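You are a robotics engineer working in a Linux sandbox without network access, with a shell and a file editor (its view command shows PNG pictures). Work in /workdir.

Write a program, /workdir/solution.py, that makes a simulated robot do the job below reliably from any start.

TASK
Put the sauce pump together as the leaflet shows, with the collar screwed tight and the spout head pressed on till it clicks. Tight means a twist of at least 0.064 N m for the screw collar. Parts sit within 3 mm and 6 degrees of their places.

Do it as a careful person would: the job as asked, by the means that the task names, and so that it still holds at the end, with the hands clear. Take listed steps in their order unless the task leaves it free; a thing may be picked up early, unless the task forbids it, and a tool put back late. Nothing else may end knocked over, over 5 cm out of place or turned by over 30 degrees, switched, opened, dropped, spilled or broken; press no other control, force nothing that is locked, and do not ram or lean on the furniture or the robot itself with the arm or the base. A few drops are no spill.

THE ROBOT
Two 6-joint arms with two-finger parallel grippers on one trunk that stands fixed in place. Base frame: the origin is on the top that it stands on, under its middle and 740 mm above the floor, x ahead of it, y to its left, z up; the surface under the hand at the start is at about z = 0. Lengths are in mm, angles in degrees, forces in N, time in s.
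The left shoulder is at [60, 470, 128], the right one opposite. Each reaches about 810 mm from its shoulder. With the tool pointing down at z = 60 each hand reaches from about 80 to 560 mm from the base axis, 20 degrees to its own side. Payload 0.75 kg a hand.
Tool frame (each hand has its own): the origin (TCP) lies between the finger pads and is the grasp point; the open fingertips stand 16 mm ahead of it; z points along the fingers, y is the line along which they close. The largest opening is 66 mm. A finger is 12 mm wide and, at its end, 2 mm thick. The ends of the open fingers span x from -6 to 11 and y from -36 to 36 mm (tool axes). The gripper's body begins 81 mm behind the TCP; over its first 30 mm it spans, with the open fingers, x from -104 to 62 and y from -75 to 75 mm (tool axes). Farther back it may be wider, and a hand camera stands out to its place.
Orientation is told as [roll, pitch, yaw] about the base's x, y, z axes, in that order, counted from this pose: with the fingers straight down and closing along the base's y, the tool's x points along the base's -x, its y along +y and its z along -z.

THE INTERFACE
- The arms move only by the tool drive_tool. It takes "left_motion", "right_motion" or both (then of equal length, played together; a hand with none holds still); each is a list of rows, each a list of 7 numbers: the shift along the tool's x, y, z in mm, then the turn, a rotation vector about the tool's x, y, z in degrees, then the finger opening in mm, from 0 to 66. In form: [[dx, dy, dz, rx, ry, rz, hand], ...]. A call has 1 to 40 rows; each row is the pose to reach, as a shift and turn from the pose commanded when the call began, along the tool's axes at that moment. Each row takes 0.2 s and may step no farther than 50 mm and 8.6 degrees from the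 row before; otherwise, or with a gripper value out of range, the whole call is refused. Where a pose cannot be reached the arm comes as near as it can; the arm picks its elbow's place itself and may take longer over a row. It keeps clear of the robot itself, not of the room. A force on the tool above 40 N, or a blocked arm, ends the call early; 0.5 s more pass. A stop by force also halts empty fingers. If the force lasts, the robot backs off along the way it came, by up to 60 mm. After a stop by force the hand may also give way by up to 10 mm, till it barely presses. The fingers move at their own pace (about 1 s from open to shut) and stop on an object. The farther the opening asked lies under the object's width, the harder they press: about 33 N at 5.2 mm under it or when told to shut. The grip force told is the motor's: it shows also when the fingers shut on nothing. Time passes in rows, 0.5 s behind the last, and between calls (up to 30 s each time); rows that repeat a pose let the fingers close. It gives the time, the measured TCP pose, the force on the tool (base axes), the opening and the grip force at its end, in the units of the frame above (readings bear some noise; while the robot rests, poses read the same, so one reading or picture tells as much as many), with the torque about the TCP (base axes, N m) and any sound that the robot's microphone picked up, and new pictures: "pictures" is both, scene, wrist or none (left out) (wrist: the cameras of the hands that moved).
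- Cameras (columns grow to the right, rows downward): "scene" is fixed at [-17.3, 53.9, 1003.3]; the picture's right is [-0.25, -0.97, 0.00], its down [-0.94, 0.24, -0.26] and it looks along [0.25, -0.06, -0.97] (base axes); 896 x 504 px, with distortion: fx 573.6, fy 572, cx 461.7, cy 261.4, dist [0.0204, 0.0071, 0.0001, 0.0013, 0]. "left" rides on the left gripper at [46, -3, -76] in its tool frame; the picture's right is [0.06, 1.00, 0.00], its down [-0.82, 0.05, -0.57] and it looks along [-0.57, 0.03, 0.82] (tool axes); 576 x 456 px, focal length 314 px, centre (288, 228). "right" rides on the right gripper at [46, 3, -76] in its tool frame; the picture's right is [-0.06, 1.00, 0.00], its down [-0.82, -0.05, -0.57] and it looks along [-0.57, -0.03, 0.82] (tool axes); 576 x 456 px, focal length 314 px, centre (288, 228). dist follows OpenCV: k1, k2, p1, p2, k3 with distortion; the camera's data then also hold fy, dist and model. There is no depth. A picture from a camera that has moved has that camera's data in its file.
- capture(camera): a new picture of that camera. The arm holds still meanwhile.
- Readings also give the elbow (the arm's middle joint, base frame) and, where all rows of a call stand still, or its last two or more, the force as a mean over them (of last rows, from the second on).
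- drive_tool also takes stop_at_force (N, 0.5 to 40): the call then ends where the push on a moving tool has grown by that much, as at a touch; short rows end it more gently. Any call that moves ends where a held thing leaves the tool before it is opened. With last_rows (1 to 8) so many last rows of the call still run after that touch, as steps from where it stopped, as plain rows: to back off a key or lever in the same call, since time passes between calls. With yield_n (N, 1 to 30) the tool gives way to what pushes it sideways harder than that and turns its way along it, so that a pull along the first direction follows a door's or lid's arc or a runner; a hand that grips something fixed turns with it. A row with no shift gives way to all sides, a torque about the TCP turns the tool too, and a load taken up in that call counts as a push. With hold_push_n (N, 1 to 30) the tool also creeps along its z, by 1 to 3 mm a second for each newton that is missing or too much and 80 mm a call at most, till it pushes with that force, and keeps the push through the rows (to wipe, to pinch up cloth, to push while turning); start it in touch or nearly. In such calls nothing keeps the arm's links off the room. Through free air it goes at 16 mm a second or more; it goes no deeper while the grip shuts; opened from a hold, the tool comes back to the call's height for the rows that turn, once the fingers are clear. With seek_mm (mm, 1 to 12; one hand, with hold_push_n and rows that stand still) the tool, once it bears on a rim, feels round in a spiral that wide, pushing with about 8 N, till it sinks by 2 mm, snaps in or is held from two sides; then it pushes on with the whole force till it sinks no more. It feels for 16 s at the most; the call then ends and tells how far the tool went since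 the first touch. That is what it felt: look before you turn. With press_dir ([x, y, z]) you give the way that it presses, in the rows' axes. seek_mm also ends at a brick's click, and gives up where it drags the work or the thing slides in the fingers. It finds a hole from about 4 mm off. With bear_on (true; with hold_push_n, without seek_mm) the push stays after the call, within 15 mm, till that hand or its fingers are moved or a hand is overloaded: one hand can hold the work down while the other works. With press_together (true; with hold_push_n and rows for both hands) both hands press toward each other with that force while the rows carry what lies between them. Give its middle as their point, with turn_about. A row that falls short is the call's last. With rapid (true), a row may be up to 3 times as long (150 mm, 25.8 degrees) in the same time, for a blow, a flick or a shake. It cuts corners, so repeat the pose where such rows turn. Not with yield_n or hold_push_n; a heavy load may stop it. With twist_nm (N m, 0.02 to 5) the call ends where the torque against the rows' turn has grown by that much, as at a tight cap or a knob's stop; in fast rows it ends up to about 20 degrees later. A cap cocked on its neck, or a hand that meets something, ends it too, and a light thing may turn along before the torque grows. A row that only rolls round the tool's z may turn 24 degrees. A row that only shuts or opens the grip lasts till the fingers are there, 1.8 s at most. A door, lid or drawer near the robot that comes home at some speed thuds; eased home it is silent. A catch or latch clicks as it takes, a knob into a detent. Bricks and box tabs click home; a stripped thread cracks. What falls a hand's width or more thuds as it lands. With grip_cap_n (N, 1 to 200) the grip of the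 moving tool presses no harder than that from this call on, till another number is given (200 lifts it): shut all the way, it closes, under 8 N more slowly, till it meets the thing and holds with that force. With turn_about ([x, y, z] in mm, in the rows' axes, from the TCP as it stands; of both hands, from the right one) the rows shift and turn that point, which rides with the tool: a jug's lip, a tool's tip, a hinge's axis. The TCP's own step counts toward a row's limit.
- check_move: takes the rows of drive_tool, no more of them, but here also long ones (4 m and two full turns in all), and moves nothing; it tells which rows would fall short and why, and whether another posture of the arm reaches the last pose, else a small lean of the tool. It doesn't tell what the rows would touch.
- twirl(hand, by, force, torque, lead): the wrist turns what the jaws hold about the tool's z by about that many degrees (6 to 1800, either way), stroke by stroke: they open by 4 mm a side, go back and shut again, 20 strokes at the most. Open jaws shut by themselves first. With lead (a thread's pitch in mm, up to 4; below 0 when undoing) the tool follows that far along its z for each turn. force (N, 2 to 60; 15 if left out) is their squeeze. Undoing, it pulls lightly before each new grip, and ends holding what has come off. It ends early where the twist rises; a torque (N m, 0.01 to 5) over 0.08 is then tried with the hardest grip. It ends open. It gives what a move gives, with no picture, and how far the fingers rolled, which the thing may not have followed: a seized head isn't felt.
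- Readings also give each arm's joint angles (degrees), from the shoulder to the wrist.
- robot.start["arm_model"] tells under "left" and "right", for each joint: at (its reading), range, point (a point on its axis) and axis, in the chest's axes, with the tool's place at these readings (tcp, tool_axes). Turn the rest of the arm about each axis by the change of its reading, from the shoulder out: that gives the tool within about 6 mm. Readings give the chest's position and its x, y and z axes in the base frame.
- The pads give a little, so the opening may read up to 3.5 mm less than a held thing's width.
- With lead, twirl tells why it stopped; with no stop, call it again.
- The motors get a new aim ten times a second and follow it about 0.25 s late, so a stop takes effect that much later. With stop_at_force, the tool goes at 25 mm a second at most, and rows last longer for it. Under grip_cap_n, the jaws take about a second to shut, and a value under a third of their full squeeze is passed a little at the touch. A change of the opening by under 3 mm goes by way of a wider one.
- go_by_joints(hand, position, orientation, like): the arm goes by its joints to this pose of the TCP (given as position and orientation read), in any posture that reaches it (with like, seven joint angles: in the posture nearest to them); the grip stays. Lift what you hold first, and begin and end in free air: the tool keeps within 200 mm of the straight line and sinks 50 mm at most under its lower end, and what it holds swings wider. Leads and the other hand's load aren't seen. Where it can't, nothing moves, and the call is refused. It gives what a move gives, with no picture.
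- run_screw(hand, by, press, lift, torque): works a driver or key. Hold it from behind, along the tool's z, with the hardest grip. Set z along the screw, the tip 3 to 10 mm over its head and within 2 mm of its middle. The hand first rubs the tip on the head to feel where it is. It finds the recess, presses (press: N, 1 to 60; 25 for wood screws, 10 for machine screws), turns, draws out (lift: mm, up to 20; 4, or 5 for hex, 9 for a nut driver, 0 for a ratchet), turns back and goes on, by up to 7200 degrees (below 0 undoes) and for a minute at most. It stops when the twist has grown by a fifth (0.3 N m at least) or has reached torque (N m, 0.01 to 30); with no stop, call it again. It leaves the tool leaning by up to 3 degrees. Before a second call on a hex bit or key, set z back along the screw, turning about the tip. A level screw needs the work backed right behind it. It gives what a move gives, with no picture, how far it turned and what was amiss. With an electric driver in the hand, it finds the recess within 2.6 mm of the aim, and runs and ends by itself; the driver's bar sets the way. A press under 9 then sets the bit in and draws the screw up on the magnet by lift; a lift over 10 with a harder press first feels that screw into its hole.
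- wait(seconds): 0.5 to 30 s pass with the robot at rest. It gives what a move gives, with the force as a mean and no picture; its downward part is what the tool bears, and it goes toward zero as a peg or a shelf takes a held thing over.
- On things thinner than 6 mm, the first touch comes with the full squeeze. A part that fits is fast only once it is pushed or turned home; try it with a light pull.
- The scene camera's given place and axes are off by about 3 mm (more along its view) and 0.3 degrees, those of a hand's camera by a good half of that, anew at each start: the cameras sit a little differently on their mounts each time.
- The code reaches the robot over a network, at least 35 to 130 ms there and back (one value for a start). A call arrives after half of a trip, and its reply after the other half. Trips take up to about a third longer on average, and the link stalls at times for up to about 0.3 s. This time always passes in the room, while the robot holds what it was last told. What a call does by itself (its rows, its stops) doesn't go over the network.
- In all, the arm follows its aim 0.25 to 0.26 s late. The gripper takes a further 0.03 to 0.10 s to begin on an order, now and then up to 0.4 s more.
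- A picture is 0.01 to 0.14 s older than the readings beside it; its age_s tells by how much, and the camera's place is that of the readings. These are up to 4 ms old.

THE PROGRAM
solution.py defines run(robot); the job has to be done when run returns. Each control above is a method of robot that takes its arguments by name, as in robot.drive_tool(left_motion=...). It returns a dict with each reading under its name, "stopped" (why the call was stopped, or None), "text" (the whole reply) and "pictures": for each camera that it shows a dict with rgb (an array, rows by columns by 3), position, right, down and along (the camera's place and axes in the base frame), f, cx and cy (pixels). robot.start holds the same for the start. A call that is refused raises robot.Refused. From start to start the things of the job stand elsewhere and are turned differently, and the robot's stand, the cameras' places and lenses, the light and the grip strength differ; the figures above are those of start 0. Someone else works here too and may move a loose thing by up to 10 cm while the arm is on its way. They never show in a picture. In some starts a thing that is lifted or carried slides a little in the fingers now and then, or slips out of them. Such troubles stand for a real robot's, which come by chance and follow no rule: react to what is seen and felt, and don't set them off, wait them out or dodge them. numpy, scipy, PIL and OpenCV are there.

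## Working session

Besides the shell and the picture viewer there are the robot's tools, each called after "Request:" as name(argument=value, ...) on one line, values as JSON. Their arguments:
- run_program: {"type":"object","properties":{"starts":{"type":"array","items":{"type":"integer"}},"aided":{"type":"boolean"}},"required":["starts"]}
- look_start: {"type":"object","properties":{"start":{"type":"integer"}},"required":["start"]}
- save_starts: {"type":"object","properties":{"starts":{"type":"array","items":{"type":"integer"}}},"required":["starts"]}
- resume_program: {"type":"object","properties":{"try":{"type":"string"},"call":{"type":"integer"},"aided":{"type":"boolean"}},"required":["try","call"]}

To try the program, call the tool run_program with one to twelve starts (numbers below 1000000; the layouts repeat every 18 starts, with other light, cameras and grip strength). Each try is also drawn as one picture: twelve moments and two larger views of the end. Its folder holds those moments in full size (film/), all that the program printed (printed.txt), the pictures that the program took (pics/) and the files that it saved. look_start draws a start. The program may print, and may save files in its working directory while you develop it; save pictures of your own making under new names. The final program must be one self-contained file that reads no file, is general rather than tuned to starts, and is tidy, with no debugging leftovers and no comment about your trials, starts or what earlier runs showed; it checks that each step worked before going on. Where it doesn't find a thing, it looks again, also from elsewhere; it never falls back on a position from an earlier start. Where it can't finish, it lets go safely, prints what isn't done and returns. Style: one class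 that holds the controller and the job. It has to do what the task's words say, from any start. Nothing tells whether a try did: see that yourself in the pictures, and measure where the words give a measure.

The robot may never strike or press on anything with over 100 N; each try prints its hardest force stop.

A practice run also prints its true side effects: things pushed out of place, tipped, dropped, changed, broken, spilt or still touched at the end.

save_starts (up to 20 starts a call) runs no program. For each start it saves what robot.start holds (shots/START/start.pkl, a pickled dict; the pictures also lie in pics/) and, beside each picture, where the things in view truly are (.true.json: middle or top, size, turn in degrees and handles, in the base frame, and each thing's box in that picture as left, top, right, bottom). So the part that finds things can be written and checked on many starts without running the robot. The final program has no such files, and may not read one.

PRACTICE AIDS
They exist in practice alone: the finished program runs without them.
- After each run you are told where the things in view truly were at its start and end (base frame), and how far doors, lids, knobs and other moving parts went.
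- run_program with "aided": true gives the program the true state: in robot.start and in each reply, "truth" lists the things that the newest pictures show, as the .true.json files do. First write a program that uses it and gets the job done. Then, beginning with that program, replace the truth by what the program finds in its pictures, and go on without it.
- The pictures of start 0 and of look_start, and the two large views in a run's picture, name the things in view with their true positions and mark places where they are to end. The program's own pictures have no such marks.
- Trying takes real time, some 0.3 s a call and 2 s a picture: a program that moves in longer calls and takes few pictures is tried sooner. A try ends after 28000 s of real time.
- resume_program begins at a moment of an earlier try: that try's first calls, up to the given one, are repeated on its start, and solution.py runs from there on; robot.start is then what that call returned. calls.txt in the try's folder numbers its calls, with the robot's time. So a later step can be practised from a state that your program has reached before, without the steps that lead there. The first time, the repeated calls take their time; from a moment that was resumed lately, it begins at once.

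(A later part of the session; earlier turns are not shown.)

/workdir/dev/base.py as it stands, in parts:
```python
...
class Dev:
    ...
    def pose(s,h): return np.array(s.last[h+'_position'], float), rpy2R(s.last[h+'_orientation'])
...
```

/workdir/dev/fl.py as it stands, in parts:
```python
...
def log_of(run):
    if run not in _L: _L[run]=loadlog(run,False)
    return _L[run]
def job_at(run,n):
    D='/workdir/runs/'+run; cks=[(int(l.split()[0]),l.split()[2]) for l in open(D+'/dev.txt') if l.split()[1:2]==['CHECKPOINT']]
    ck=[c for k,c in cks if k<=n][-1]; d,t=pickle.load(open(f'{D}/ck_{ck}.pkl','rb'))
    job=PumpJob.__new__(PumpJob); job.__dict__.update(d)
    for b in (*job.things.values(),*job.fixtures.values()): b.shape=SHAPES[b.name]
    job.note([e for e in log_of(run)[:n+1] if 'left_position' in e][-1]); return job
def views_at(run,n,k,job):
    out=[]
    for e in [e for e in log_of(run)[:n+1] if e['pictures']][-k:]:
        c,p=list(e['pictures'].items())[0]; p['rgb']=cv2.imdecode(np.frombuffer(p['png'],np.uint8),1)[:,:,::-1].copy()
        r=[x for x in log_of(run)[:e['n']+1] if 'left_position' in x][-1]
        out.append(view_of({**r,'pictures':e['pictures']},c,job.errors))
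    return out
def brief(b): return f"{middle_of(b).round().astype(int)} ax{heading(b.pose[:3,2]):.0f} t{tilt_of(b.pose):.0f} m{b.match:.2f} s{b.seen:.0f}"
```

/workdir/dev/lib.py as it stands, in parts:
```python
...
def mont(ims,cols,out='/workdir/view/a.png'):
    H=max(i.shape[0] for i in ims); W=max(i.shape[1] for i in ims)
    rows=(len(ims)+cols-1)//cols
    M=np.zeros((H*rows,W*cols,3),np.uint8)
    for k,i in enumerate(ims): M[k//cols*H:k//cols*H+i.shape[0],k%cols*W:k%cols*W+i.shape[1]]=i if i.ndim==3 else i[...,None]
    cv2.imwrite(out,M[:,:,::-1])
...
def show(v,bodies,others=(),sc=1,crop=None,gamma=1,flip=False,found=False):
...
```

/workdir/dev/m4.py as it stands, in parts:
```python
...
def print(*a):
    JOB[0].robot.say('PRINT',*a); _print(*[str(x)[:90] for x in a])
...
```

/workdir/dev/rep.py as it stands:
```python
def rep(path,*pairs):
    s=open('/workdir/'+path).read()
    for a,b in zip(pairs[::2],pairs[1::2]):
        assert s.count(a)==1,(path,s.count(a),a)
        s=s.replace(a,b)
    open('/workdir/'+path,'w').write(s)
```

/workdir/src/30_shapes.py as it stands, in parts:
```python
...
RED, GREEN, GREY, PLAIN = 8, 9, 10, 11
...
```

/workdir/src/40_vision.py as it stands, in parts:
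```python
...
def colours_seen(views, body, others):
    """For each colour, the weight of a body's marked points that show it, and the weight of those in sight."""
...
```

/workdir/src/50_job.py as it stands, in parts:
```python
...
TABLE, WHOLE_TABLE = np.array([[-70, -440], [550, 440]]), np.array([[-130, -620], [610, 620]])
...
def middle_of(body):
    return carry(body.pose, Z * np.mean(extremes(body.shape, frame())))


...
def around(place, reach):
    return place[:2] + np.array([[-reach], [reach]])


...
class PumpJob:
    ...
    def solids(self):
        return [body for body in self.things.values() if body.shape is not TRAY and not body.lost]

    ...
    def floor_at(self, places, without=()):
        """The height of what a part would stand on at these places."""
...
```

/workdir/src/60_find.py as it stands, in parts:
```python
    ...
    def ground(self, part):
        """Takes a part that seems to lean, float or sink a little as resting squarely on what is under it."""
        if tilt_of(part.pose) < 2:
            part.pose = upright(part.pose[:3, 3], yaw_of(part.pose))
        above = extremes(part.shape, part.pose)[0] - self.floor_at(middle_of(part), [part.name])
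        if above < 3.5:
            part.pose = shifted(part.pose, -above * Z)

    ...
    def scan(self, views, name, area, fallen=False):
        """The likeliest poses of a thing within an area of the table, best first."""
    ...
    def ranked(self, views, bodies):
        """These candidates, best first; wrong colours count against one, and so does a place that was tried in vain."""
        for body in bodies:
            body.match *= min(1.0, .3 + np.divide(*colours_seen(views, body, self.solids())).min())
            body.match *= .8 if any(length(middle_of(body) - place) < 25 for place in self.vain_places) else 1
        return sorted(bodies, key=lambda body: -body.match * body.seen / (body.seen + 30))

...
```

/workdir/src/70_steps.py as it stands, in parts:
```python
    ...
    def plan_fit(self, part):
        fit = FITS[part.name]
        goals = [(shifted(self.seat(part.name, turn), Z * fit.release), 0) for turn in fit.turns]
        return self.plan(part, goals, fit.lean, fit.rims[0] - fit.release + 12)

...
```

```bash
cd /workdir && cat dev/s.sh dev/fl.py dev/wrap.py dev/drop.py dev/m4.py | head -230; bash dev/s.sh 031_start4 '.' 170 | awk '$1>585' | head -70
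```

```text
#!/bin/bash
# s.sh RUNGLOB [pattern] [width]
for d in /workdir/runs/$1; do echo "== $(basename $d)"; grep -E "${2:-PRINT|TOUCH|DONE|Trace|Error|screw_on|>>|turn_in}" $d/dev.txt | grep -v "drive_tool hardest\|capture taken" | bash /workdir/dev/c.sh ${3:-150}; done
# helpers: a job at a logged moment, with views from the log
import glob, os, pickle, sys, time
exec(open('/workdir/dev/lib.py').read())
exec(compile(''.join(open(f).read() for f in sorted(glob.glob('/workdir/src/[5-8]*.py'))),'job','exec'))
_L={}
def log_of(run):
    if run not in _L: _L[run]=loadlog(run,False)
    return _L[run]
def job_at(run,n):
    D='/workdir/runs/'+run; cks=[(int(l.split()[0]),l.split()[2]) for l in open(D+'/dev.txt') if l.split()[1:2]==['CHECKPOINT']]
    ck=[c for k,c in cks if k<=n][-1]; d,t=pickle.load(open(f'{D}/ck_{ck}.pkl','rb'))
    job=PumpJob.__new__(PumpJob); job.__dict__.update(d)
    for b in (*job.things.values(),*job.fixtures.values()): b.shape=SHAPES[b.name]
    job.note([e for e in log_of(run)[:n+1] if 'left_position' in e][-1]); return job
def views_at(run,n,k,job):
    out=[]
    for e in [e for e in log_of(run)[:n+1] if e['pictures']][-k:]:
        c,p=list(e['pictures'].items())[0]; p['rgb']=cv2.imdecode(np.frombuffer(p['png'],np.uint8),1)[:,:,::-1].copy()
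        r=[x for x in log_of(run)[:e['n']+1] if 'left_position' in x][-1]
        out.append(view_of({**r,'pictures':e['pictures']},c,job.errors))
    return out
def brief(b): return f"{middle_of(b).round().astype(int)} ax{heading(b.pose[:3,2]):.0f} t{tilt_of(b.pose):.0f} m{b.match:.2f} s{b.seen:.0f}"
# ---------------------------------------------------------------- DEV
import pickle, time, os, sys, traceback, glob
np.set_printoptions(precision=2, suppress=True, linewidth=200)
TN={'sauce jar':'jar','pump lid':'lid','pump barrel':'barrel','valve ball':'ball','pump spring':'spring','plunger':'plunger','screw collar':'collar','spout head':'head','green parts tray':'parts tray','green lid tray':'lid tray'}
def true_pose(t):
    n=TN[t['name']]; p=np.array([*t['centre'][:2],t['foot_top_z'][0]]); yaw=t['yaw']
    if n=='head':
        yaw-=90; p[:2]-=27.5*np.array([np.cos(np.radians(yaw)),np.sin(np.radians(yaw))])
    return upright(p,yaw)
class Spy:
    def __init__(s,robot):
        s.r=robot; s.n=0; s.truth={}; s.Refused=robot.Refused; s.start=robot.start; s.f=open('log.pkl','wb'); s.t=open('dev.txt','w'); s.put('start',{},robot.start)
    def put(s,name,kw,r):
        e={k:v for k,v in r.items() if k!='pictures'}; e['call']=name; e['kw']=kw; e['n']=s.n
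        e['pictures']={c:{**{k:v for k,v in p.items() if k!='rgb'},'png':cv2.imencode('.png',np.asarray(p['rgb'])[:,:,::-1])[1].tobytes()} for c,p in (r.get('pictures') or {}).items()}
        for t in r.get('truth') or []: s.truth[TN.get(t['name'],t['name'])]=t
        pickle.dump(e,s.f); s.f.flush()
        extra=[l for l in r.get('text','').split('\n') if not l.startswith(('left','right','time_s','chest','hardest press','stops so far','taken')) and l.strip()]
        if extra and name!='start': s.say('  >>',name,' | '.join(extra)[:400])
    def say(s,*a): s.t.write(" ".join(map(str,(s.n,*a)))+"\n"); s.t.flush()
    def __getattr__(s,name):
        f=getattr(s.r,name)
        def call(**kw):
            r=f(**kw); s.n+=1; s.put(name,kw,r); return r
        return call
def dots(im,uv,col=(255,0,255),sc=1,org=(0,0),r=8):
    for u,v in uv:
        if abs(u)<3000 and abs(v)<3000: cv2.circle(im,(int(round(((u-org[0]+.5)*sc-.5)*8)),int(round(((v-org[1]+.5)*sc-.5)*8))),r,col,-1,cv2.LINE_AA,3)
def snap(job,v,bodies,tag,others=None):
    im=cv2.resize(v.rgb,None,fx=2,fy=2,interpolation=cv2.INTER_CUBIC)
    for b,col in zip(bodies,[(255,0,255),(0,255,255)]*9):
        rows,pl,n=seen_edges(v,b,job.solids() if others is None else others); dots(im,pl[in_sight(v,pl)&(rows[:,9]>0)],col,2)
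    os.makedirs('ov',exist_ok=True); cv2.imwrite(f'ov/{job.robot.n:04d}_{tag}.jpg',im[:,:,::-1],[1,88])
def checkpoint(job,tag):
    pickle.dump(({k:v for k,v in job.__dict__.items() if k!='robot'},job.robot.truth),open(f'ck_{tag}.pkl','wb')); job.robot.say('CHECKPOINT',tag)
def restore(job,path):
    d,t=pickle.load(open(path,'rb')); job.__dict__.update(d); job.robot.truth={**t,**job.robot.truth}; job.note(job.robot.start)
    for b in job.things.values(): b.shape=SHAPES[b.name]
_drive=PumpJob.drive
def drive_(s,hand,commands,*a,**k):
    if not hasattr(s,'to_drop'):
        s.rng=np.random.default_rng(int(abs(10*sum(s.robot.start['left_position'])))+SEED); s.to_drop=list(s.rng.choice(DROP_FROM,DROPS,replace=False)); s.robot.say('TO DROP',*s.to_drop)
    p=s.held(hand)
    if p and p.name in s.to_drop and len(commands)>9 and sys._getframe(2).f_code.co_name=='go_over' and (p.name!='head' or tilt_of(p.stood)<45):
        s.to_drop.remove(p.name); n=s.rng.integers(2,len(commands)-3)
        _drive(s,hand,commands[:n]); s.robot.say('FORCED',p.name,s.world_pose(p)[:3,3].round()); s.opening[hand]=min(66.,p.width+10); _drive(s,hand,commands[n:n+3]); s.goal[hand]=s.joints[hand]
        raise RuntimeError('forced drop of the '+p.name)
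    return _drive(s,hand,commands,*a,**k)
PumpJob.drive=drive_
_kt=PumpJob.keep_trying
def kt(s,step,*a):
    r=_kt(s,step,*a)
    if not r and a and a[0]=='ball':
        s.robot.say('PRINT pretend',a[0]); s.built.append(a[0]); s.things[a[0]].pose=s.seat(a[0],0); s.things[a[0]].hand=None; return True
    return r
PumpJob.keep_trying=kt
_lu=PumpJob.line_up
def lu(s,p,t):
    if not hasattr(s,'jar_at'): s.jar_at=s.rng.choice(list(FITS)+['none']*7); s.robot.say('JAR AT',s.jar_at)
    if p.name==s.jar_at:
        s.jar_at='done'; j=s.things['jar'].pose; by=rot(Z*s.rng.uniform(0,360))@X*s.rng.uniform(25,70); M=nudged(j,np.r_[0,0,s.rng.uniform(-25,25),by])@inverse(j)
        for n in s.built: s.things[n].pose=M@s.things[n].pose
        s.robot.say('FORCED jar belief',by.round())
    return _lu(s,p,t)
PumpJob.line_up=lu
SEED,DROPS,DROP_FROM=1,2,list(FITS)
def tr(job,n):
    t=job.robot.truth.get(n)
    return f"{n}:{t['centre']} z{t['foot_top_z']} yaw{t['yaw']} tilt{t['tilt']}" if t else n+':?'
def feel(job,h): return f"F{np.array(job.reply[h+'_ft_force'])} gap{job.gap(h)}"
def traced(name,after):
    f=getattr(PumpJob,name)
    def g(self,*a,**k):
        t=time.process_time(); r=f(self,*a,**k); self.dt=time.process_time()-t; after(self,r,*a,**k); return r
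    setattr(PumpJob,name,g)
_refine=PumpJob.refine
def refine(self,views,bodies,spread,steps=None):
    old=[b.pose for b in bodies]; _refine(self,views,bodies,spread,steps); who=sys._getframe(1).f_code.co_name
    if who=='scan' or not views: return
    for b,o in zip(bodies,old):
        w=self.world_pose(b); self.robot.say(' ',who,b.name,'by',step_between(o,b.pose).round(1),'m%.2f s%.0f'%(b.match,b.seen),'at',w[:3,3].round(1),'yaw%.0f tilt%.1f'%(yaw_of(w),tilt_of(w)),('in %s'%b.pose[:3,3].round(1)) if b.hand else '',tr(self,b.name))
    for k,v in enumerate(views[-2:] if who=='is_seated' else views[-1:]): snap(self,v,bodies,who+'_'+bodies[0].name+'ab'[k])
PumpJob.refine=refine
def brief(b): return f"{middle_of(b).round().astype(int)} y{yaw_of(b.pose):.0f} t{tilt_of(b.pose):.0f} m{b.match:.2f} s{b.seen:.0f}"
traced('scan',lambda s,r,V,n,*a: s.robot.say('scan',n,len(V),'t%.0f'%s.dt,*[brief(b)+' |' for b in r[:2]],tr(s,n)))
traced('find_lean',lambda s,r,V,b: s.robot.say('lean',b.name,brief(b),'->',brief(r),'t%.0f'%s.dt))
traced('plan',lambda s,r,p,g,l,h: hasattr(p,'shape') and s.robot.say('plan',p.name,'none' if r is None else f'{r.hand} {r.cost:.1f} {r.spare} {s.joints_to(r.hand,p.pose@r.grasp)} {r.goal[:3,3].round()}','t%.1f'%s.dt))
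_ease=PumpJob.ease_down
def ease(s,p,g,a,b,rims=()):
    mv=s.steer; log=[]
    def move(*x,**k):
        mv(*x,**k); log.append((s.reply[p.hand+'_ft_force'][2],*(rot(-Z*yaw_of(s.tool(p.hand)))@(s.world_pose(p)[:3,3]-g[:3,3]))))
    s.steer=move
    try: r=_ease(s,p,g,a,b,rims)
    finally: del s.steer
    log=np.array(log); s.robot.say('ease',p.name,'SET' if not rims else 'HOME' if r<b+3.5 else 'TOUCH','h%.1f'%r,'off',log[:,1:3].mean(0).round(1),log[:,1:3].std(0).round(1),'last',log[-1,1:3].round(1),'Fz',*['%.0f'%f for f in log[:,0]])
    return r
PumpJob.ease_down=ease
traced('sight_square',lambda s,r,p: s.robot.say('square err %.1f'%wrap(yaw_of(p.pose)-s.robot.truth.get('barrel',{}).get('yaw',0),90),'lid err %.1f'%wrap(yaw_of(s.things['lid'].pose)-s.robot.truth.get('lid',{}).get('yaw',0),90)))
traced('press_home',lambda s,r,p,g: s.robot.say('press_home',s.heard,(s.world_pose(p)-g)[:3,3].round(1),feel(s,p.hand)))
_stroke=PumpJob.stroke
def stroke(s,h,c,*a):
    mv=s.steer; log=[]
    def move(*x,**k):
        mv(*x,**k); log.append((s.reply[h+'_moment'][2],*(s.tool(h)-c.pose)[:3,3],s.gap(h)))
    s.steer=move
    try: r=_stroke(s,h,c,*a)
    finally: del s.steer
    log=np.array(log); s.robot.say('stroke',a[1:],r,'xyz',log[:,1:4].min(0).round(1),log[:,1:4].max(0).round(1),'gap',log[1,4],'M',*['%.0f'%(100*f) for f in log[:,0]]); return r
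PumpJob.stroke=stroke
traced('wiggle',lambda s,r,p,g,h: s.robot.say('wiggle',p.name,'from %.1f to %.1f'%(h,r),'turn %.1f'%wrap(yaw_of(s.world_pose(p))-yaw_of(g)),feel(s,p.hand)))
traced('plan_meeting',lambda s,r,p: s.robot.say('meeting',r and (r.cost,r.meeting[:3,3],s.joints_to(p.hand,r.meeting@inverse(p.pose)),s.joints_to(OTHER[p.hand],r.meeting@r.grasp)),'t%.1f'%s.dt))
traced('screw_on',lambda s,r,*a,**k: s.robot.say('screw_on',s.tight,k))
traced('pinch',lambda s,r,p,pl: s.robot.say('pinch',p.name,'gap',s.gap(pl.hand)))
traced('press_again',lambda s,r,p: s.robot.say('press_again',s.heard))
def peeked(s,v,*a):
    snap(s,v,[],'peek%d'%len(s.built)); f=lambda *a: shades(v,s.things['barrel'].pose,*a)
    s.robot.say('peek',len(s.built),'wall %.0f flange %.0f glint %.0f ring %.0f core %.0f'%(np.median(f(100,12)),np.median(f(86.4,20)),np.percentile(f(16,1,2,3,4,5),96),np.median(f(63,9,10,11,12,13).max(0)),np.median(f(63,5,6,7))))
traced('peek',peeked)
traced('face_label',lambda s,r,*a: s.robot.say('label: jar yaw %.0f'%yaw_of(s.things['jar'].pose),tr(s,'jar')))
traced('calibrate',lambda s,r,V: s.robot.say('cal',len(V),'t%.1f'%s.dt,*[(n,step_between(b.guess,b.pose)[2:5].round(1),round(b.match,2)) for n,b in s.things.items() if n in LARGE]))
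traced('get_to_know_table',lambda s,r: checkpoint(s,'cal'))
traced('fit',lambda s,r,n: (s.robot.say('DONE',tr(s,n),s.heard),checkpoint(s,n)))
_print=print; JOB=[]
def print(*a):
    JOB[0].robot.say('PRINT',*a); _print(*[str(x)[:90] for x in a])
def safe(f):
    def run(robot):
        job=PumpJob(Spy(robot)); JOB[:]=[job]
        try: f(job)
        except Exception: job.robot.say(traceback.format_exc()); _print(traceback.format_exc()[-300:])
    return run
== 031_start4
586 measure head by [-0. 0. 0.1 0.3 -0.2 -0.1] m0.68 s107 at [94. -201.4 -0.6] yaw-95 tilt0.0 head:[86, -227, 17] z[0, 33] yaw-5.0 tilt0
588 measure head by [0. 0. -0.1 -0.1 0.2 0.3] m0.62 s112 at [93.9 -201.2 -0.2] yaw-95 tilt0.0 head:[86, -227, 17] z[0, 33] yaw-5.0 tilt0
592 measure head by [0. -0. -0.1 -0.1 0. 0.5] m0.57 s115 at [93.8 -201.2 -0. ] yaw-95 tilt0.0 head:[86, -227, 17] z[0, 33] yaw-5.0 tilt0
593 pinch head gap 32.4
595 check_hold head by [-0.1 0.2 -0.1 0.4 -0.2 -0.3] m0.60 s78 at [93.7 -201. 32.8] yaw-95 tilt0.3 in [3.7 -0.2 30.9] head:[87, -226, 49] z[32, 66] yaw-5.0 tilt1
596 FORCED head [161. -56. 58.]
597 PRINT Setback: forced drop of the head.
608 scan head 3 t1 [100 -50 18] y-105 t180 m0.55 s471 | head:[87, -75, 17] z[0, 33] yaw165.0 tilt180
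612 scan head 2 t1 [100 -50 17] y-105 t180 m0.58 s343 | [100 -50 17] y-105 t180 m0.58 s343 | head:[87, -75, 17] z[0, 33] yaw165.0 tilt180
612 find_lean head by [-1.6 10.5 3.8 1.7 0.5 -1.2] m0.58 s342 at [99.7 -50.4 33.8] yaw-105 tilt179.5 head:[87, -75, 17] z[0, 33] yaw165.0 tilt180
612 find_lean head by [-0. 0.2 0. 0. 0. -0. ] m0.58 s343 at [99.8 -50.4 33.8] yaw-105 tilt179.6 head:[87, -75, 17] z[0, 33] yaw165.0 tilt180
612 find_lean head by [-7.8 4.5 1.3 1.3 2.5 -2.3] m0.58 s343 at [99.8 -50.5 33.9] yaw-105 tilt179.5 head:[87, -75, 17] z[0, 33] yaw165.0 tilt180
612 find_lean head by [-0.1 0.1 0. 0. 0.1 -0.1] m0.58 s343 at [99.8 -50.4 33.8] yaw-105 tilt179.6 head:[87, -75, 17] z[0, 33] yaw165.0 tilt180
612 find_lean head by [10.1 2. 1. 1. -0.2 -1.2] m0.58 s343 at [99.8 -50.4 33.8] yaw-105 tilt179.7 head:[87, -75, 17] z[0, 33] yaw165.0 tilt180
612 find_lean head by [0.1 0. 0. 0. -0. -0. ] m0.58 s343 at [99.8 -50.4 33.8] yaw-105 tilt179.6 head:[87, -75, 17] z[0, 33] yaw165.0 tilt180
612 find_lean head by [-9. -2.5 -1. -0.4 2.7 -2.7] m0.58 s342 at [99.8 -50.5 33.9] yaw-105 tilt179.5 head:[87, -75, 17] z[0, 33] yaw165.0 tilt180
612 find_lean head by [-0.1 -0. -0. 0. 0.1 -0.1] m0.58 s343 at [99.8 -50.4 33.8] yaw-105 tilt179.6 head:[87, -75, 17] z[0, 33] yaw165.0 tilt180
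612 find_lean head by [8.5 -4.6 -0.6 -0.6 -1.4 1.7] m0.58 s343 at [99.8 -50.3 33.7] yaw-105 tilt179.7 head:[87, -75, 17] z[0, 33] yaw165.0 tilt180
612 find_lean head by [0.1 -0.1 -0. -0. -0.1 0.1] m0.58 s343 at [99.8 -50.4 33.8] yaw-105 tilt179.6 head:[87, -75, 17] z[0, 33] yaw165.0 tilt180
612 find_lean head by [0.6 12.3 1.9 -4.9 -0.2 -6.1] m0.40 s268 at [102.2 -49.9 -8.3] yaw-105 tilt7.3 head:[87, -75, 17] z[0, 33] yaw165.0 tilt180
612 find_lean head by [-4.7 7.2 0.3 -2.7 -0.9 -6.6] m0.47 s272 at [99.5 -50.8 -14.9] yaw-105 tilt1.6 head:[87, -75, 17] z[0, 33] yaw165.0 tilt180
612 find_lean head by [3.3 -10.8 -2.3 -1.3 -0.6 0.3] m0.58 s344 at [99.8 -50.4 33.8] yaw-105 tilt179.7 head:[87, -75, 17] z[0, 33] yaw165.0 tilt180
612 find_lean head by [0.1 -0.1 -0. -0. -0. 0. ] m0.58 s343 at [99.8 -50.4 33.8] yaw-105 tilt179.6 head:[87, -75, 17] z[0, 33] yaw165.0 tilt180
612 find_lean head by [0. 9.5 0.8 -3.2 1.7 -4.8] m0.38 s256 at [97.8 -46.2 -2.9] yaw-106 tilt13.3 head:[87, -75, 17] z[0, 33] yaw165.0 tilt180
612 find_lean head by [1.5 2.1 0.2 -0.5 1.1 -0.5] m0.39 s255 at [97.2 -45.1 -3.4] yaw-106 tilt15.6 head:[87, -75, 17] z[0, 33] yaw165.0 tilt180
612 lean head [100 -50 17] y-105 t180 m0.58 s343 -> [100 -50 17] y-105 t180 m0.58 s343 t15
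612 plan head none t0.0
612 plan head none t0.0
612 plan head right 22.7 22 [72.12 44.92 70.76 26.98 100.43 38.12] [100. -50. 33.] t0.7
614 measure head by [-0. 0. -0.3 -0.3 0.8 1. ] m0.53 s174 at [99.5 -49.5 34. ] yaw-105 tilt180.0 head:[87, -75, 17] z[0, 33] yaw165.0 tilt180
616 measure head by [-0. 0. 0.1 0.3 -0.1 1.3] m0.53 s172 at [99.8 -49.7 34.3] yaw-105 tilt179.9 head:[87, -75, 17] z[0, 33] yaw165.0 tilt180
620 measure head by [-0. 0. 0. 0. -0.2 1.7] m0.53 s166 at [99.9 -49.9 34.7] yaw-105 tilt179.9 head:[87, -75, 17] z[0, 33] yaw165.0 tilt180
622 PRINT Setback: the fingers missed the head.
630 scan head 3 t1 [99 -49 17] y-105 t180 m0.45 s478 | head:[86, -75, 17] z[0, 33] yaw165.0 tilt180
634 scan head 2 t2 [99 -50 17] y-105 t180 m0.46 s344 | [99 -50 17] y-105 t180 m0.46 s344 | head:[86, -75, 17] z[0, 33] yaw165.0 tilt180
634 find_lean head by [-7. -2.6 -1.5 -0.4 -0.2 0.7] m0.61 s341 at [99.4 -51.3 35.7] yaw-105 tilt177.5 head:[86, -75, 17] z[0, 33] yaw165.0 tilt180
634 find_lean head by [-0.1 -0. 0. -0. 0. -0. ] m0.61 s341 at [99.4 -51.2 35.7] yaw-105 tilt177.6 head:[86, -75, 17] z[0, 33] yaw165.0 tilt180
634 find_lean head by [0.9 10.2 7.6 0.2 -2. 2.1] m0.61 s341 at [99.4 -51.2 35.6] yaw-105 tilt177.6 head:[86, -75, 17] z[0, 33] yaw165.0 tilt180
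634 find_lean head by [0. 0.1 0. 0. -0. 0.1] m0.61 s341 at [99.4 -51.2 35.7] yaw-105 tilt177.6 head:[86, -75, 17] z[0, 33] yaw165.0 tilt180
634 find_lean head by [7.7 7.6 0.2 -2.1 6.5 -4.6] m0.48 s222 at [98.4 -44.3 -2.8] yaw-106 tilt16.2 head:[86, -75, 17] z[0, 33] yaw165.0 tilt180
634 find_lean head by [1. 2.7 0.7 -1.1 1. -0.9] m0.50 s225 at [97.3 -43.2 -3.7] yaw-106 tilt17.8 head:[86, -75, 17] z[0, 33] yaw165.0 tilt180
634 find_lean head by [11.9 1.9 0.8 1. -3.9 4.8] m0.61 s342 at [99.4 -51. 35.3] yaw-105 tilt178.0 head:[86, -75, 17] z[0, 33] yaw165.0 tilt180
634 find_lean head by [0.4 -0. -0. -0. -0.2 0.3] m0.61 s341 at [99.4 -51.2 35.6] yaw-105 tilt177.6 head:[86, -75, 17] z[0, 33] yaw165.0 tilt180
634 find_lean head by [-0.5 3.2 -1.2 -0. 1.4 -3.9] m0.39 s273 at [103.7 -49.7 -6.1] yaw-103 tilt11.9 head:[86, -75, 17] z[0, 33] yaw165.0 tilt180
634 find_lean head by [4.1 4.2 -1.7 -1.1 0.6 -3. ] m0.41 s267 at [102.6 -49.1 -9.1] yaw-105 tilt8.0 head:[86, -75, 17] z[0, 33] yaw165.0 tilt180
634 find_lean head by [3.1 -0.4 1.5 0.3 5.7 -2.6] m0.50 s224 at [97.2 -43.4 -3.6] yaw-106 tilt17.8 head:[86, -75, 17] z[0, 33] yaw165.0 tilt180
634 find_lean head by [0.3 -0.1 -0. 0. 0.3 -0.2] m0.50 s225 at [97.2 -43.1 -3.8] yaw-106 tilt18.0 head:[86, -75, 17] z[0, 33] yaw165.0 tilt180
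634 find_lean head by [-2.1 -1.9 0.4 0.7 1.4 -3.8] m0.34 s293 at [83. -46.1 2.7] yaw-103 tilt45.2 head:[86, -75, 17] z[0, 33] yaw165.0 tilt180
634 find_lean head by [-3.6 -7.8 1.5 1.6 -2.8 0.3] m0.34 s285 at [84.5 -48.9 3.1] yaw-102 tilt36.8 head:[86, -75, 17] z[0, 33] yaw165.0 tilt180
634 find_lean head by [-3.1 -11. 0.1 -3.3 2.4 5. ] m0.61 s341 at [99.4 -51.2 35.5] yaw-105 tilt177.6 head:[86, -75, 17] z[0, 33] yaw165.0 tilt180
634 find_lean head by [0. -0.1 -0. -0. -0. 0.1] m0.61 s341 at [99.4 -51.2 35.7] yaw-105 tilt177.6 head:[86, -75, 17] z[0, 33] yaw165.0 tilt180
634 lean head [99 -50 17] y-105 t180 m0.46 s344 -> [99 -50 17] y-105 t180 m0.46 s344 t16
634 plan head none t0.0
634 plan head none t0.0
634 plan head right 24.0 22 [66.78 34.15 91.42 39.77 80.32 50.02] [99. -50. 33.] t0.9
636 measure head by [-0. 0. -0.3 -0. 0.2 1.2] m0.54 s175 at [99.4 -49.9 34.3] yaw-105 tilt180.0 head:[86, -75, 17] z[0, 33] yaw165.0 tilt180
639 measure head by [-0. 0. -0.1 0.1 -0.1 1.6] m0.52 s167 at [99.5 -50. 34.6] yaw-105 tilt179.9 head:[86, -75, 17] z[0, 33] yaw165.0 tilt180
642 measure head by [-0. 0. 0.2 -0.1 -0. 1.7] m0.50 s145 at [99.4 -50. 34.7] yaw-105 tilt179.9 head:[86, -75, 17] z[0, 33] yaw165.0 tilt180
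643 pinch head gap 24.4
645 check_hold head by [-1. 0.6 0.7 0.3 -0.1 -0.6] m0.56 s95 at [98.8 -49. 63.5] yaw-106 tilt179.4 in [6.3 -0.1 2.1] head:[85, -74, 45] z[28, 62] yaw164.0 tilt179
645 meeting (np.float64(9.922208074462638), array([300., 0., 360.]), array([61. , -1.5 , 87.1 , 15.58, 32. , -45.27]), array([59.39, -10.15, 102.69, 18.89, 15.81, 71.75])
647 check_hold head by [-0.4 -0.4 -0.1 -0.3 -0.1 0.5] m0.59 s93 at [298.2 0.5 358. ] yaw-2 tilt75.0 in [6.1 -0.2 2.6] head:[319, 19, 367] z[339, 394] yaw60.0 tilt74
647 PRINT Setback: a pose was out of reach.
655 check_hold head by [0.1 0.4 -0.3 0.1 -0. -0.4] m0.54 s95 at [100.4 -49.2 52.7] yaw-105 tilt179.3 in [6.2 -0.2 2.2] head:[87, -74, 34] z[17, 51] yaw165.0 tilt179
655 check_hold head by [0.1 0.4 -0.3 0.1 -0. -0.4] m0.54 s95 at [100.4 -49.2 52.7] yaw-105 tilt179.3 in [6.2 -0.2 2.2] head:[87, -74, 34] z[17, 51] yaw165.0 tilt179
663 ease head SET h0.7 off [1.6 -0.7] [0.4 0.2] last [1.5 -0.9] Fz 1 3 3 3 2 3 6 11
667 measure head by [-0. 0. -0.4 -0.1 0. 1.3] m0.55 s175 at [97.8 -49. 34.3] yaw-106 tilt179.9 head:[85, -74, 17] z[0, 33] yaw165.0 tilt180
667 plan head none t0.0
667 plan head none t0.0
```

```bash
cd /workdir && export OMP_NUM_THREADS=1 && grep -E "^(6[6-9][0-9]|7[0-9][0-9]) (meeting|PRINT|pinch|plan head [rl])" runs/031_start4/dev.txt | cut -c1-230; cat > /tmp/a.py <<'E'
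exec(open('/workdir/dev/fl.py').read())
np.set_printoptions(precision=1,suppress=True,linewidth=200)
job=job_at('031_start4',647)
print(job.errors)
L=log_of('031_start4')
for n in (645,646,647):
    print(n,L[n]['call'],L[n].get('left_position'),L[n].get('right_position'),L[n].get('left_joint angles'))
E
python /tmp/a.py
```

```text
667 plan head right 24.0 22 [66.92 33.92 91.61 40.18 80.07 50.49] [ 98. -49.  34.] t0.9
677 pinch head gap 24.0
679 meeting (np.float64(9.922454802425793), array([300.,   0., 360.]), array([ 60.89,  -1.51,  87.02,  16.01,  32.24, -45.53]), array([ 59.39, -10.15, 102.69,  18.89,  15.81,  71.75])) t48.1
681 PRINT Setback: a pose was out of reach.
699 plan head right 24.0 22 [67.1  34.38 90.74 41.03 79.47 51.87] [ 98. -41.  35.] t0.9
710 pinch head gap 24.0
712 meeting (np.float64(9.93354037231902), array([300.,   0., 360.]), array([ 60.76,  -1.54,  87.16,  16.7 ,  32.12, -46.11]), array([ 59.39, -10.15, 102.69,  18.89,  15.81,  71.75])) t47.9
714 PRINT Setback: a pose was out of reach.
733 PRINT Not fitted: head
{'left': array([ 0.2,  0.3,  0.5, -0. , -2.3, -3.2,  0. , -0.1,  0.1, -0.1, -0.2,  1. , -1.6,  3.5, -0.2,  0. , -0.2,  0.3,  1.4, -3.3]), 'right': array([-0.8, -0.1,  0.2,  1.3, -0.5, -1.1, -0. ,  0.1, -0.1,  0. , -0.1,  2.1, -1.1,  1. ,  0. , -0. ,  0.1, -0.2, -1.3,  1. ]), 'scene': array([ 0.1, -0. , -0.1, -0.1,  0.1,  0.4])}
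645 drive_tool [291.1, 444.2, 263.9] [99.0, -50.5, 57.3] [6.3, -22.9, 0.0, 106.0, 0.1, 98.0, 9.1]
646 drive_tool [291.1, 444.2, 263.9] [289.0, 5.2, 361.8] [6.3, -22.9, 0.0, 106.0, 0.1, 98.0, 9.1]
647 drive_tool [291.1, 444.2, 263.9] [289.0, 5.1, 361.8] [6.3, -22.9, 0.0, 106.0, 0.1, 98.0, 9.1]
```

```bash
cd /workdir && export OMP_NUM_THREADS=1 && grep -E "^(2[3-9][0-9]|3[0-9][0-9]) (FORCED|scan|PRINT|peek)" runs/031_start12/dev.txt | cut -c1-210 | head -20; cat dev/lib.py | head -60
```

```text
246 FORCED ball [250. 101. 151.]
247 PRINT Setback: forced drop of the ball.
258 scan ball 3 t0 [251 102  96] y0 t0 m0.17 s104 | [126 -74   8] y-0 t0 m0.14 s71 | ball:[250.0, 103.0, 96.0] z[87.0, 105.0] yaw140.0 tilt4
258 scan ball 3 t0 [251 102  96] y0 t0 m0.17 s104 | [126 -74   8] y-0 t0 m0.14 s71 | ball:[250.0, 103.0, 96.0] z[87.0, 105.0] yaw140.0 tilt4
313 scan ball 27 t7 [ 435 -337   19] y-1 t0 m0.29 s239 | [ 423 -297   16] y-1 t0 m0.27 s173 | ball:[250.0, 103.0, 96.0] z[87.0, 105.0] yaw140.0 tilt4
317 scan ball 2 t0 [ 434 -336   18] y1 t0 m0.25 s69 | [ 427 -312   12] y2 t0 m0.23 s69 | ball:[250.0, 103.0, 96.0] z[87.0, 105.0] yaw140.0 tilt4
321 scan ball 2 t0 [ 424 -297   13] y-1 t0 m0.29 s69 | ball:[250.0, 103.0, 96.0] z[87.0, 105.0] yaw140.0 tilt4
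321 scan ball 27 t6 [ 435 -337   19] y-1 t0 m0.28 s241 | [ 423 -297   16] y-1 t0 m0.27 s173 | ball:[250.0, 103.0, 96.0] z[87.0, 105.0] yaw140.0 tilt4
325 scan ball 2 t0 [ 427 -313   12] y2 t0 m0.24 s69 | [ 434 -336   18] y1 t0 m0.23 s69 | ball:[250.0, 103.0, 96.0] z[87.0, 105.0] yaw140.0 tilt4
329 scan ball 2 t0 [ 424 -297   13] y-2 t0 m0.28 s69 | ball:[250.0, 103.0, 96.0] z[87.0, 105.0] yaw140.0 tilt4
329 PRINT Setback: the ball wasn't found.
338 scan ball 3 t0 [251 102  95] y-1 t0 m0.17 s104 | [126 -74   7] y-1 t0 m0.14 s71 | ball:[250.0, 103.0, 96.0] z[87.0, 105.0] yaw140.0 tilt4
338 scan ball 3 t0 [251 102  95] y-0 t0 m0.17 s104 | [126 -74   7] y-1 t0 m0.14 s71 | ball:[250.0, 103.0, 96.0] z[87.0, 105.0] yaw140.0 tilt4
393 scan ball 27 t7 [ 430 -337    2] y1 t0 m0.30 s225 | [ 424 -297   16] y-1 t0 m0.25 s265 | ball:[250.0, 103.0, 96.0] z[87.0, 105.0] yaw140.0 tilt4
397 scan ball 2 t0 [ 427 -313   12] y2 t0 m0.24 s69 | [ 434 -337   18] y1 t0 m0.24 s69 | ball:[250.0, 103.0, 96.0] z[87.0, 105.0] yaw140.0 tilt4
import glob, os, pickle, json, sys, time
for _f in sorted(glob.glob('/workdir/src/[1-4]*.py')):
    exec(compile(open(_f).read(), _f, 'exec'))
np.set_printoptions(precision=2, suppress=True, linewidth=200)
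def load(run):
    L = pickle.load(open(glob.glob(f'/workdir/runs/{run}/log.pkl')[0],'rb'))
    for e in L:
        for c,p in e.get('pictures',{}).items():
            p['rgb'] = cv2.imdecode(np.frombuffer(p['png'],np.uint8),1)[:,:,::-1].copy()
    return L
def mont(ims,cols,out='/workdir/view/a.png'):
    H=max(i.shape[0] for i in ims); W=max(i.shape[1] for i in ims)
    rows=(len(ims)+cols-1)//cols
    M=np.zeros((H*rows,W*cols,3),np.uint8)
    for k,i in enumerate(ims): M[k//cols*H:k//cols*H+i.shape[0],k%cols*W:k%cols*W+i.shape[1]]=i if i.ndim==3 else i[...,None]
    cv2.imwrite(out,M[:,:,::-1])
def dots(im,uv,col=(255,0,255),sc=1,org=(0,0),r=8):
    for u,v in uv:
        if abs(u)<3000 and abs(v)<3000: cv2.circle(im,(int(round(((u-org[0]+.5)*sc-.5)*8)),int(round(((v-org[1]+.5)*sc-.5)*8))),r,col,-1,cv2.LINE_AA,3)
    return im
def label(im,s):
    im=np.ascontiguousarray(im); cv2.putText(im,str(s),(3,13),0,.45,(0,0,0),3); cv2.putText(im,str(s),(3,13),0,.45,(255,255,0),1); return im
exec(open('/workdir/dev/shapes.py').read())
def read_of(e,h): return frame(e[h+'_position'],Rotation.from_euler('xyz',e[h+'_orientation'],degrees=True).as_matrix()@DOWN)
def view_of(e,c,errors=None):
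    rd={h:read_of(e,h) for h in SIDE}; q={h:np.array(e[h+'_joint angles'])[[0,1,3,4,5,6]] for h in SIDE}
    v=make_view(c,e['pictures'][c],rd,q,e[c+'_finger_gap'] if c!='scene' else 0)
    set_camera(v,errors or noerr()); return v
def noerr(): return dict(left=np.zeros(20),right=np.zeros(20),scene=np.zeros(6))
def show(v,bodies,others=(),sc=1,crop=None,gamma=1,flip=False,found=False):
    im=v.rgb if gamma==1 else (255*(v.rgb/255.)**gamma).astype(np.uint8)
    org=(0,0)
    if crop is not None:
        c,w=crop; c=project(v,np.array(c,float))[0] if len(c)==3 else c
        org=(int(c[0]-w/2),int(c[1]-w/2)); im=cv2.warpAffine(im,np.array([[1.,0,-org[0]],[0,1,-org[1]]]),(w,w))
    im=cv2.resize(im,None,fx=sc,fy=sc,interpolation=cv2.INTER_CUBIC if sc>1 else cv2.INTER_AREA)
    for b in bodies:
        rows,pl,n=seen_edges(v,b,others); k=(in_sight(v,pl)|(b.shape is v.fingers))&(rows[:,9]>0)
        dots(im,pl[k],(255,0,255),sc,org,7)
    return np.ascontiguousarray(im[::-1,::-1]) if flip else im
TN={'sauce jar':'jar','pump lid':'lid','pump barrel':'barrel','valve ball':'ball','pump spring':'spring','plunger':'plunger','screw collar':'collar','spout head':'head','green parts tray':'parts tray','green lid tray':'lid tray'}
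def true_pose(t):
    n=TN[t['name']]; p=np.array([*t['centre'][:2],t['foot_top_z'][0]]); yaw=t['yaw']
    if n=='head': yaw-=90; p[:2]-=27.5*np.array([np.cos(np.radians(yaw)),np.sin(np.radians(yaw))])
    return upright(p,yaw)
def true_bodies(L,spread=(.1,.1,.4,.5,.5,.2)):
    B={}
    for e in L:
        for t in e.get('truth',[]):
            n=TN.get(t['name'])
            if n and n not in B: B[n]=Record(name=n,shape=mk(n.split()[-1]),pose=true_pose(t),guess=true_pose(t),spread=np.array(spread),hand=None)
    return B
def loadlog(run,pics=True):
    f=open(glob.glob(f'/workdir/runs/{run}/log.pkl')[0],'rb'); L=[]
    while True:
        try: e=pickle.load(f)
        except EOFError: break
        if pics:
            for p in e['pictures'].values(): p['rgb']=cv2.imdecode(np.frombuffer(p['png'],np.uint8),1)[:,:,::-1].copy()
        L.append(e)
```

```bash
cd /workdir && export OMP_NUM_THREADS=1 && cp -r src old/src_h && cat > /tmp/e.py <<'E'
exec(open('/workdir/dev/rep.py').read())
rep('src/60_find.py','''            body.match *= min(1.0, .3 + np.divide(*colours_seen(views, body, self.solids())).min())
''','''            shares = np.divide(*colours_seen(views, body, self.solids()))
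            on_lid = self.floor_at(middle_of(body), [body.name]) > 10
            body.match *= min(1.0, .3 + shares[:PLAIN - RED if on_lid else None].min())
''')
E
python /tmp/e.py; cat > /tmp/a.py <<'E'
exec(open('/workdir/dev/fl.py').read())
np.set_printoptions(precision=1,suppress=True,linewidth=200)
job=job_at('031_start12',258)
V=views_at('031_start12',258,3,job)
job.things['ball'].lost=True
r=job.scan(V,'ball',around(np.array([250,101,0.]),150)); print([brief(b) for b in r])
b=r[0]; job.things['ball']=b; job.ground(b); print(brief(b), job.things['lid'].pose[:3,3])
p=job.plan_fit(b); print(p and (p.cost,p.hand,p.spare))
mont([show(v,[b],crop=(middle_of(b),120),sc=3) for v in V],3)
V=views_at('031_start12',313,27,job)
r=job.scan(V,'ball',WHOLE_TABLE); print([brief(b) for b in r])
E
python /tmp/a.py
```

```text
['[251 102  96] ax-32 t0 m0.57 s104', '[418 224   7] ax-32 t0 m0.19 s68', '[409  25   9] ax13 t0 m0.17 s86', '[414 179   7] ax-136 t0 m0.18 s49']
[251 102  98] ax0 t0 m0.57 s104 [201.7  98.6  77.9]
(np.float64(4.059835198667203), 'left', 22)
['[250 101  97] ax-51 t0 m0.56 s231', '[ 435 -337   19] ax-112 t0 m0.29 s239', '[ 423 -297   16] ax-21 t0 m0.27 s173', '[125 -76   5] ax-79 t0 m0.14 s450']
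```

View /workdir/view/a.png

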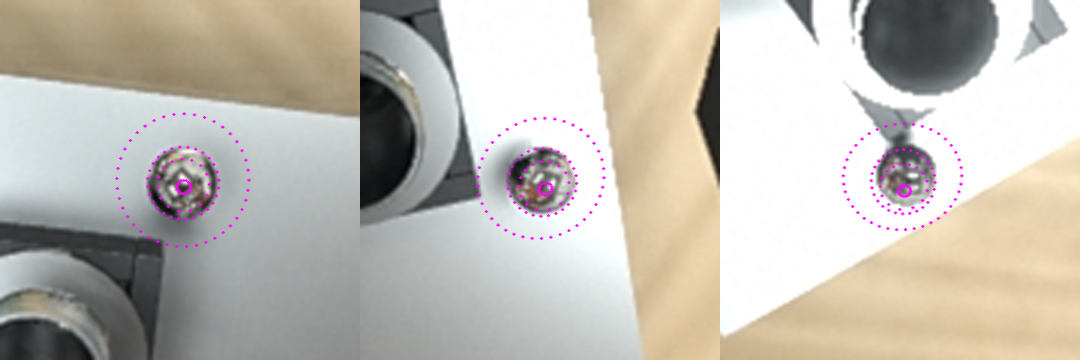

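```bash
cd /workdir && grep -E "FORCED|PRINT|ease barrel|wiggle|square|plan barrel [lr]|pinch barrel" runs/031_start28/dev.txt | awk '$1>95 && $1<640' | cut -c1-190 | head -60
```

```text
128 plan barrel left 1.8 22 [ 45.41  37.74  57.36   5.68  72.82 -14.87] [244. 105.  25.] t0.3
132 square err -1.5 lid err 0.1
132 plan barrel left 1.8 22 [46.18 37.26 58.04  3.26 72.28 -3.12] [244. 105.  25.] t0.3
145 pinch barrel gap 31.3
148 FORCED barrel [445.  50. 110.]
149 PRINT Setback: forced drop of the barrel.
160 plan barrel left 1.8 22 [ 45.5   37.34  58.07   5.67  72.51 -14.8 ] [244. 105.  25.] t0.2
164 square err -0.0 lid err 0.1
164 plan barrel left 1.7 22 [46.39 36.58 59.21  2.88 71.77 -1.34] [244. 105.  25.] t0.2
174 pinch barrel gap 30.7
224 ease barrel TOUCH h16.8 off [-0.2 -0.2] [0.5 0.5] last [-1.   0.2] Fz 2 2 -2 0 1 2 1 1 -0 1 1 1 1 1 1 0 1 1 2 1 0 1 2 1 1 2 1 2 1 1 2 1 2 1 3 2 1 2 8
236 wiggle barrel from 16.8 to 16.8 turn 0.2 F[ 1.6 -1.3  8.9] gap30.4
246 ease barrel TOUCH h16.9 off [0.1 0.2] [0.4 0.2] last [-0.1  0.4] Fz -0 1 1 1 2 0 5 9
258 wiggle barrel from 16.9 to 16.9 turn -0.2 F[-1.2  2.1  8.1] gap30.4
267 ease barrel TOUCH h16.9 off [-0.5  1.5] [0.3 0.2] last [-0.9  1.4] Fz 2 1 -2 2 2 4 7
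279 wiggle barrel from 16.9 to 16.9 turn 0.1 F[-1.8  1.6  4.2] gap30.4
290 ease barrel TOUCH h16.8 off [ 0.2 -0.7] [0.9 0.5] last [-1.2  0.1] Fz -1 -1 -1 0 0 -0 1 4 8
302 wiggle barrel from 16.8 to 16.8 turn -0.1 F[0.4 0.6 5.8] gap30.4
312 ease barrel TOUCH h17.1 off [-0.1 -0.7] [0.7 0.8] last [-1.4 -0.7] Fz -3 2 2 1 1 1 5 7
324 wiggle barrel from 17.1 to 17.1 turn -0.4 F[-1.7  3.4  6. ] gap30.4
334 ease barrel TOUCH h17.1 off [-0.   1.4] [0.7 0.3] last [-0.9  1.2] Fz -0 -4 1 -1 -0 0 4 6
346 wiggle barrel from 17.1 to 17.1 turn -0.7 F[-0.7  2.6  4.5] gap30.4
357 ease barrel TOUCH h16.9 off [-0.2  0.3] [1.6 0.8] last [-3.5  1.1] Fz 0 1 -0 -1 0 2 4 3 8
369 wiggle barrel from 16.9 to 16.9 turn 0.2 F[0.7 0.7 4.1] gap30.4
381 ease barrel TOUCH h16.6 off [-0.5 -1.6] [0.5 0.4] last [-1.5 -1.4] Fz -1 2 1 1 2 1 4 5 5 6
393 wiggle barrel from 16.6 to 16.6 turn -1.6 F[-1.7  3.8 10. ] gap30.4
400 ease barrel TOUCH h17.0 off [0.4 2.7] [0.2 0.1] last [0.2 2.6] Fz 2 -0 -0 1 8
412 wiggle barrel from 17.0 to 17.0 turn -0.1 F[-1.8  5.1  7.8] gap30.4
423 ease barrel TOUCH h16.8 off [-0.7 -0.9] [0.9 0.4] last [-2.5 -0.6] Fz -1 -0 2 0 0 1 2 5 10
435 wiggle barrel from 16.8 to 16.8 turn -1.3 F[-1.2  1.8 10.5] gap30.4
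444 ease barrel TOUCH h16.9 off [ 0.  -0.4] [0.4 0.3] last [-0.7 -0.5] Fz 0 1 2 2 4 6 10
456 wiggle barrel from 16.9 to 16.9 turn -0.4 F[-1.3  1.5  5.9] gap30.4
467 ease barrel TOUCH h16.8 off [0.3 1.1] [1.3 0.2] last [-2.8  1.4] Fz -0 -0 1 2 1 2 5 5 9
479 wiggle barrel from 16.8 to 16.8 turn -0.4 F[ 0.5 -0.5  9.2] gap30.4
481 PRINT Setback: the barrel didn't go into its place.
496 ease barrel SET h1.9 off [-0.8  0.7] [2.3 0.6] last [-4.9  0.1] Fz -3 -1 2 1 1 3 10
500 plan barrel left 0.4 22 [80.99 29.53 70.32  2.76 79.55 36.27] [245. 102.  25.] t0.1
505 square err 0.5 lid err -0.5
505 plan barrel left 0.4 22 [80.96 29.51 70.41  2.74 79.47 37.75] [245. 102.  25.] t0.1
518 pinch barrel gap 31.3
520 PRINT Setback: stopped in row 1 (left hand): the held thing left the tool; the commanded pose is now the measured one.
532 plan barrel left 0.7 22 [ 81.76  29.89  69.88   2.74  79.62 -52.96] [245. 102.  25.] t0.1
536 square err 1.5 lid err -0.5
536 plan barrel left 0.7 22 [ 81.74  29.97  69.63   2.74  79.79 -51.48] [245. 102.  25.] t0.1
550 pinch barrel gap 31.3
614 ease barrel HOME h1.2 off [-0.2 -0.1] [0.7 0.6] last [-1.  -0.4] Fz -1 1 2 1 -1 1 2 1 0 0 1 2 0 2 1 1 1 1 -2 1 -1 1 1 1 2 2 1 1 -0 1 1 2 1 0 2 1 1 1 1 1 2 1 1 1 1 0 2 2 9
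```

```bash
cd /workdir && for s in 5 16; do echo == $s; grep -E "FORCED|PRINT|ease head|press_|is_seated head|plan head [lr]|DONE head" runs/031_start$s/dev.txt | awk '$1>560' | cut -c1-230 | head -20; done
```

```text
== 5
580 plan head left 5.8 22 [ 72.    54.34  41.28   7.78  77.39 121.11] [290.  91. 166.] t0.2
580 plan head left 5.8 22 [ 72.    54.34  41.28   7.78  77.39 121.11] [290.  91. 166.] t0.2
621 ease head HOME h5.1 off [-0.4 -0.1] [0.4 0.3] last [-0.7  0.1] Fz -0 3 0 2 2 -1 0 0 0 2 4 4 5 4 8
625 press_home snap [-0.7  1.9  0.4] F[-1.7  1.4 12.2] gap32.5
632   is_seated head by [ 0.6 -0.1 -1.7  0.3 -0.3 -1.4] m0.58 s282 at [290.1  91.4 159.9] yaw-90 tilt0.6  head:[293.0, 69.0, 176.0] z[158.0, 193.0] yaw0.0 tilt1
632 PRINT Setback: the head didn't sit in its place.
638   is_seated head by [ 0.5 -0.  -1.6  0.3 -0.3 -1.3] m0.59 s283 at [289.8  91.5 159.9] yaw-90 tilt0.5  head:[293.0, 69.0, 176.0] z[158.0, 193.0] yaw0.0 tilt1
638 plan head left 0.6 22 [ 60.31  17.22  74.45  -3.27  87.28 -25.77] [290.  92. 165.] t0.1
650 press_home snap [-0.8 -1.   1. ] F[ 2.5 -5.8  1. ] gap32.5
653 press_again snap
657   is_seated head by [ 0.  -0.   0.6  0.3 -0.4 -1.2] m0.59 s286 at [288.8  91.1 160.1] yaw-84 tilt0.0  head:[295.0, 69.0, 176.0] z[159.0, 193.0] yaw7.0 tilt1
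657 DONE head:[295.0, 69.0, 176.0] z[159.0, 193.0] yaw7.0 tilt1 snap
658 PRINT The pump is put together.
== 16
605 plan head left 0.5 22 [47.16 47.56 53.67  0.14 79.04 34.21] [286. 116. 166.] t0.1
605 plan head left 0.5 22 [47.16 47.56 53.67  0.14 79.04 34.21] [286. 116. 166.] t0.1
639 ease head HOME h6.7 off [-0.2  0.1] [0.4 0.8] last [-0.4  0. ] Fz 2 2 3 2 2 3 3 2 4 4 4 7
641 press_home snap [-0.3 -0.1  1.2] F[-1.2  0.8  7.5] gap32.4
648   is_seated head by [-0.4 -0.5  1.9  0.3 -0.8 -1.8] m0.56 s281 at [286.2 115.3 159.8] yaw-177 tilt0.7  head:[255.0, 116.0, 176.0] z[159.0, 193.0] yaw-87.0 tilt1
648 PRINT Setback: the head didn't sit in its place.
654   is_seated head by [-0.3 -0.6  2.   0.3 -0.8 -1.8] m0.56 s282 at [286.1 115.2 160. ] yaw-177 tilt0.7  head:[255.0, 116.0, 176.0] z[159.0, 193.0] yaw-87.0 tilt1
654 plan head left 0.6 22 [57.6  11.98 82.02 -0.23 85.73 32.82] [286. 116. 166.] t0.0
663 press_home snap [-0.3  1.   0.9] F[-2.1  3.2  4.8] gap32.4
666 press_again snap
670   is_seated head by [-0.6 -0.7  0.3  0.3 -0.5 -0.8] m0.58 s280 at [286.4 116.  160. ] yaw178 tilt0.9  head:[255.0, 119.0, 176.0] z[159.0, 193.0] yaw-92.0 tilt1
670 DONE head:[255.0, 119.0, 176.0] z[159.0, 193.0] yaw-92.0 tilt1 snap
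671 PRINT The pump is put together.
```

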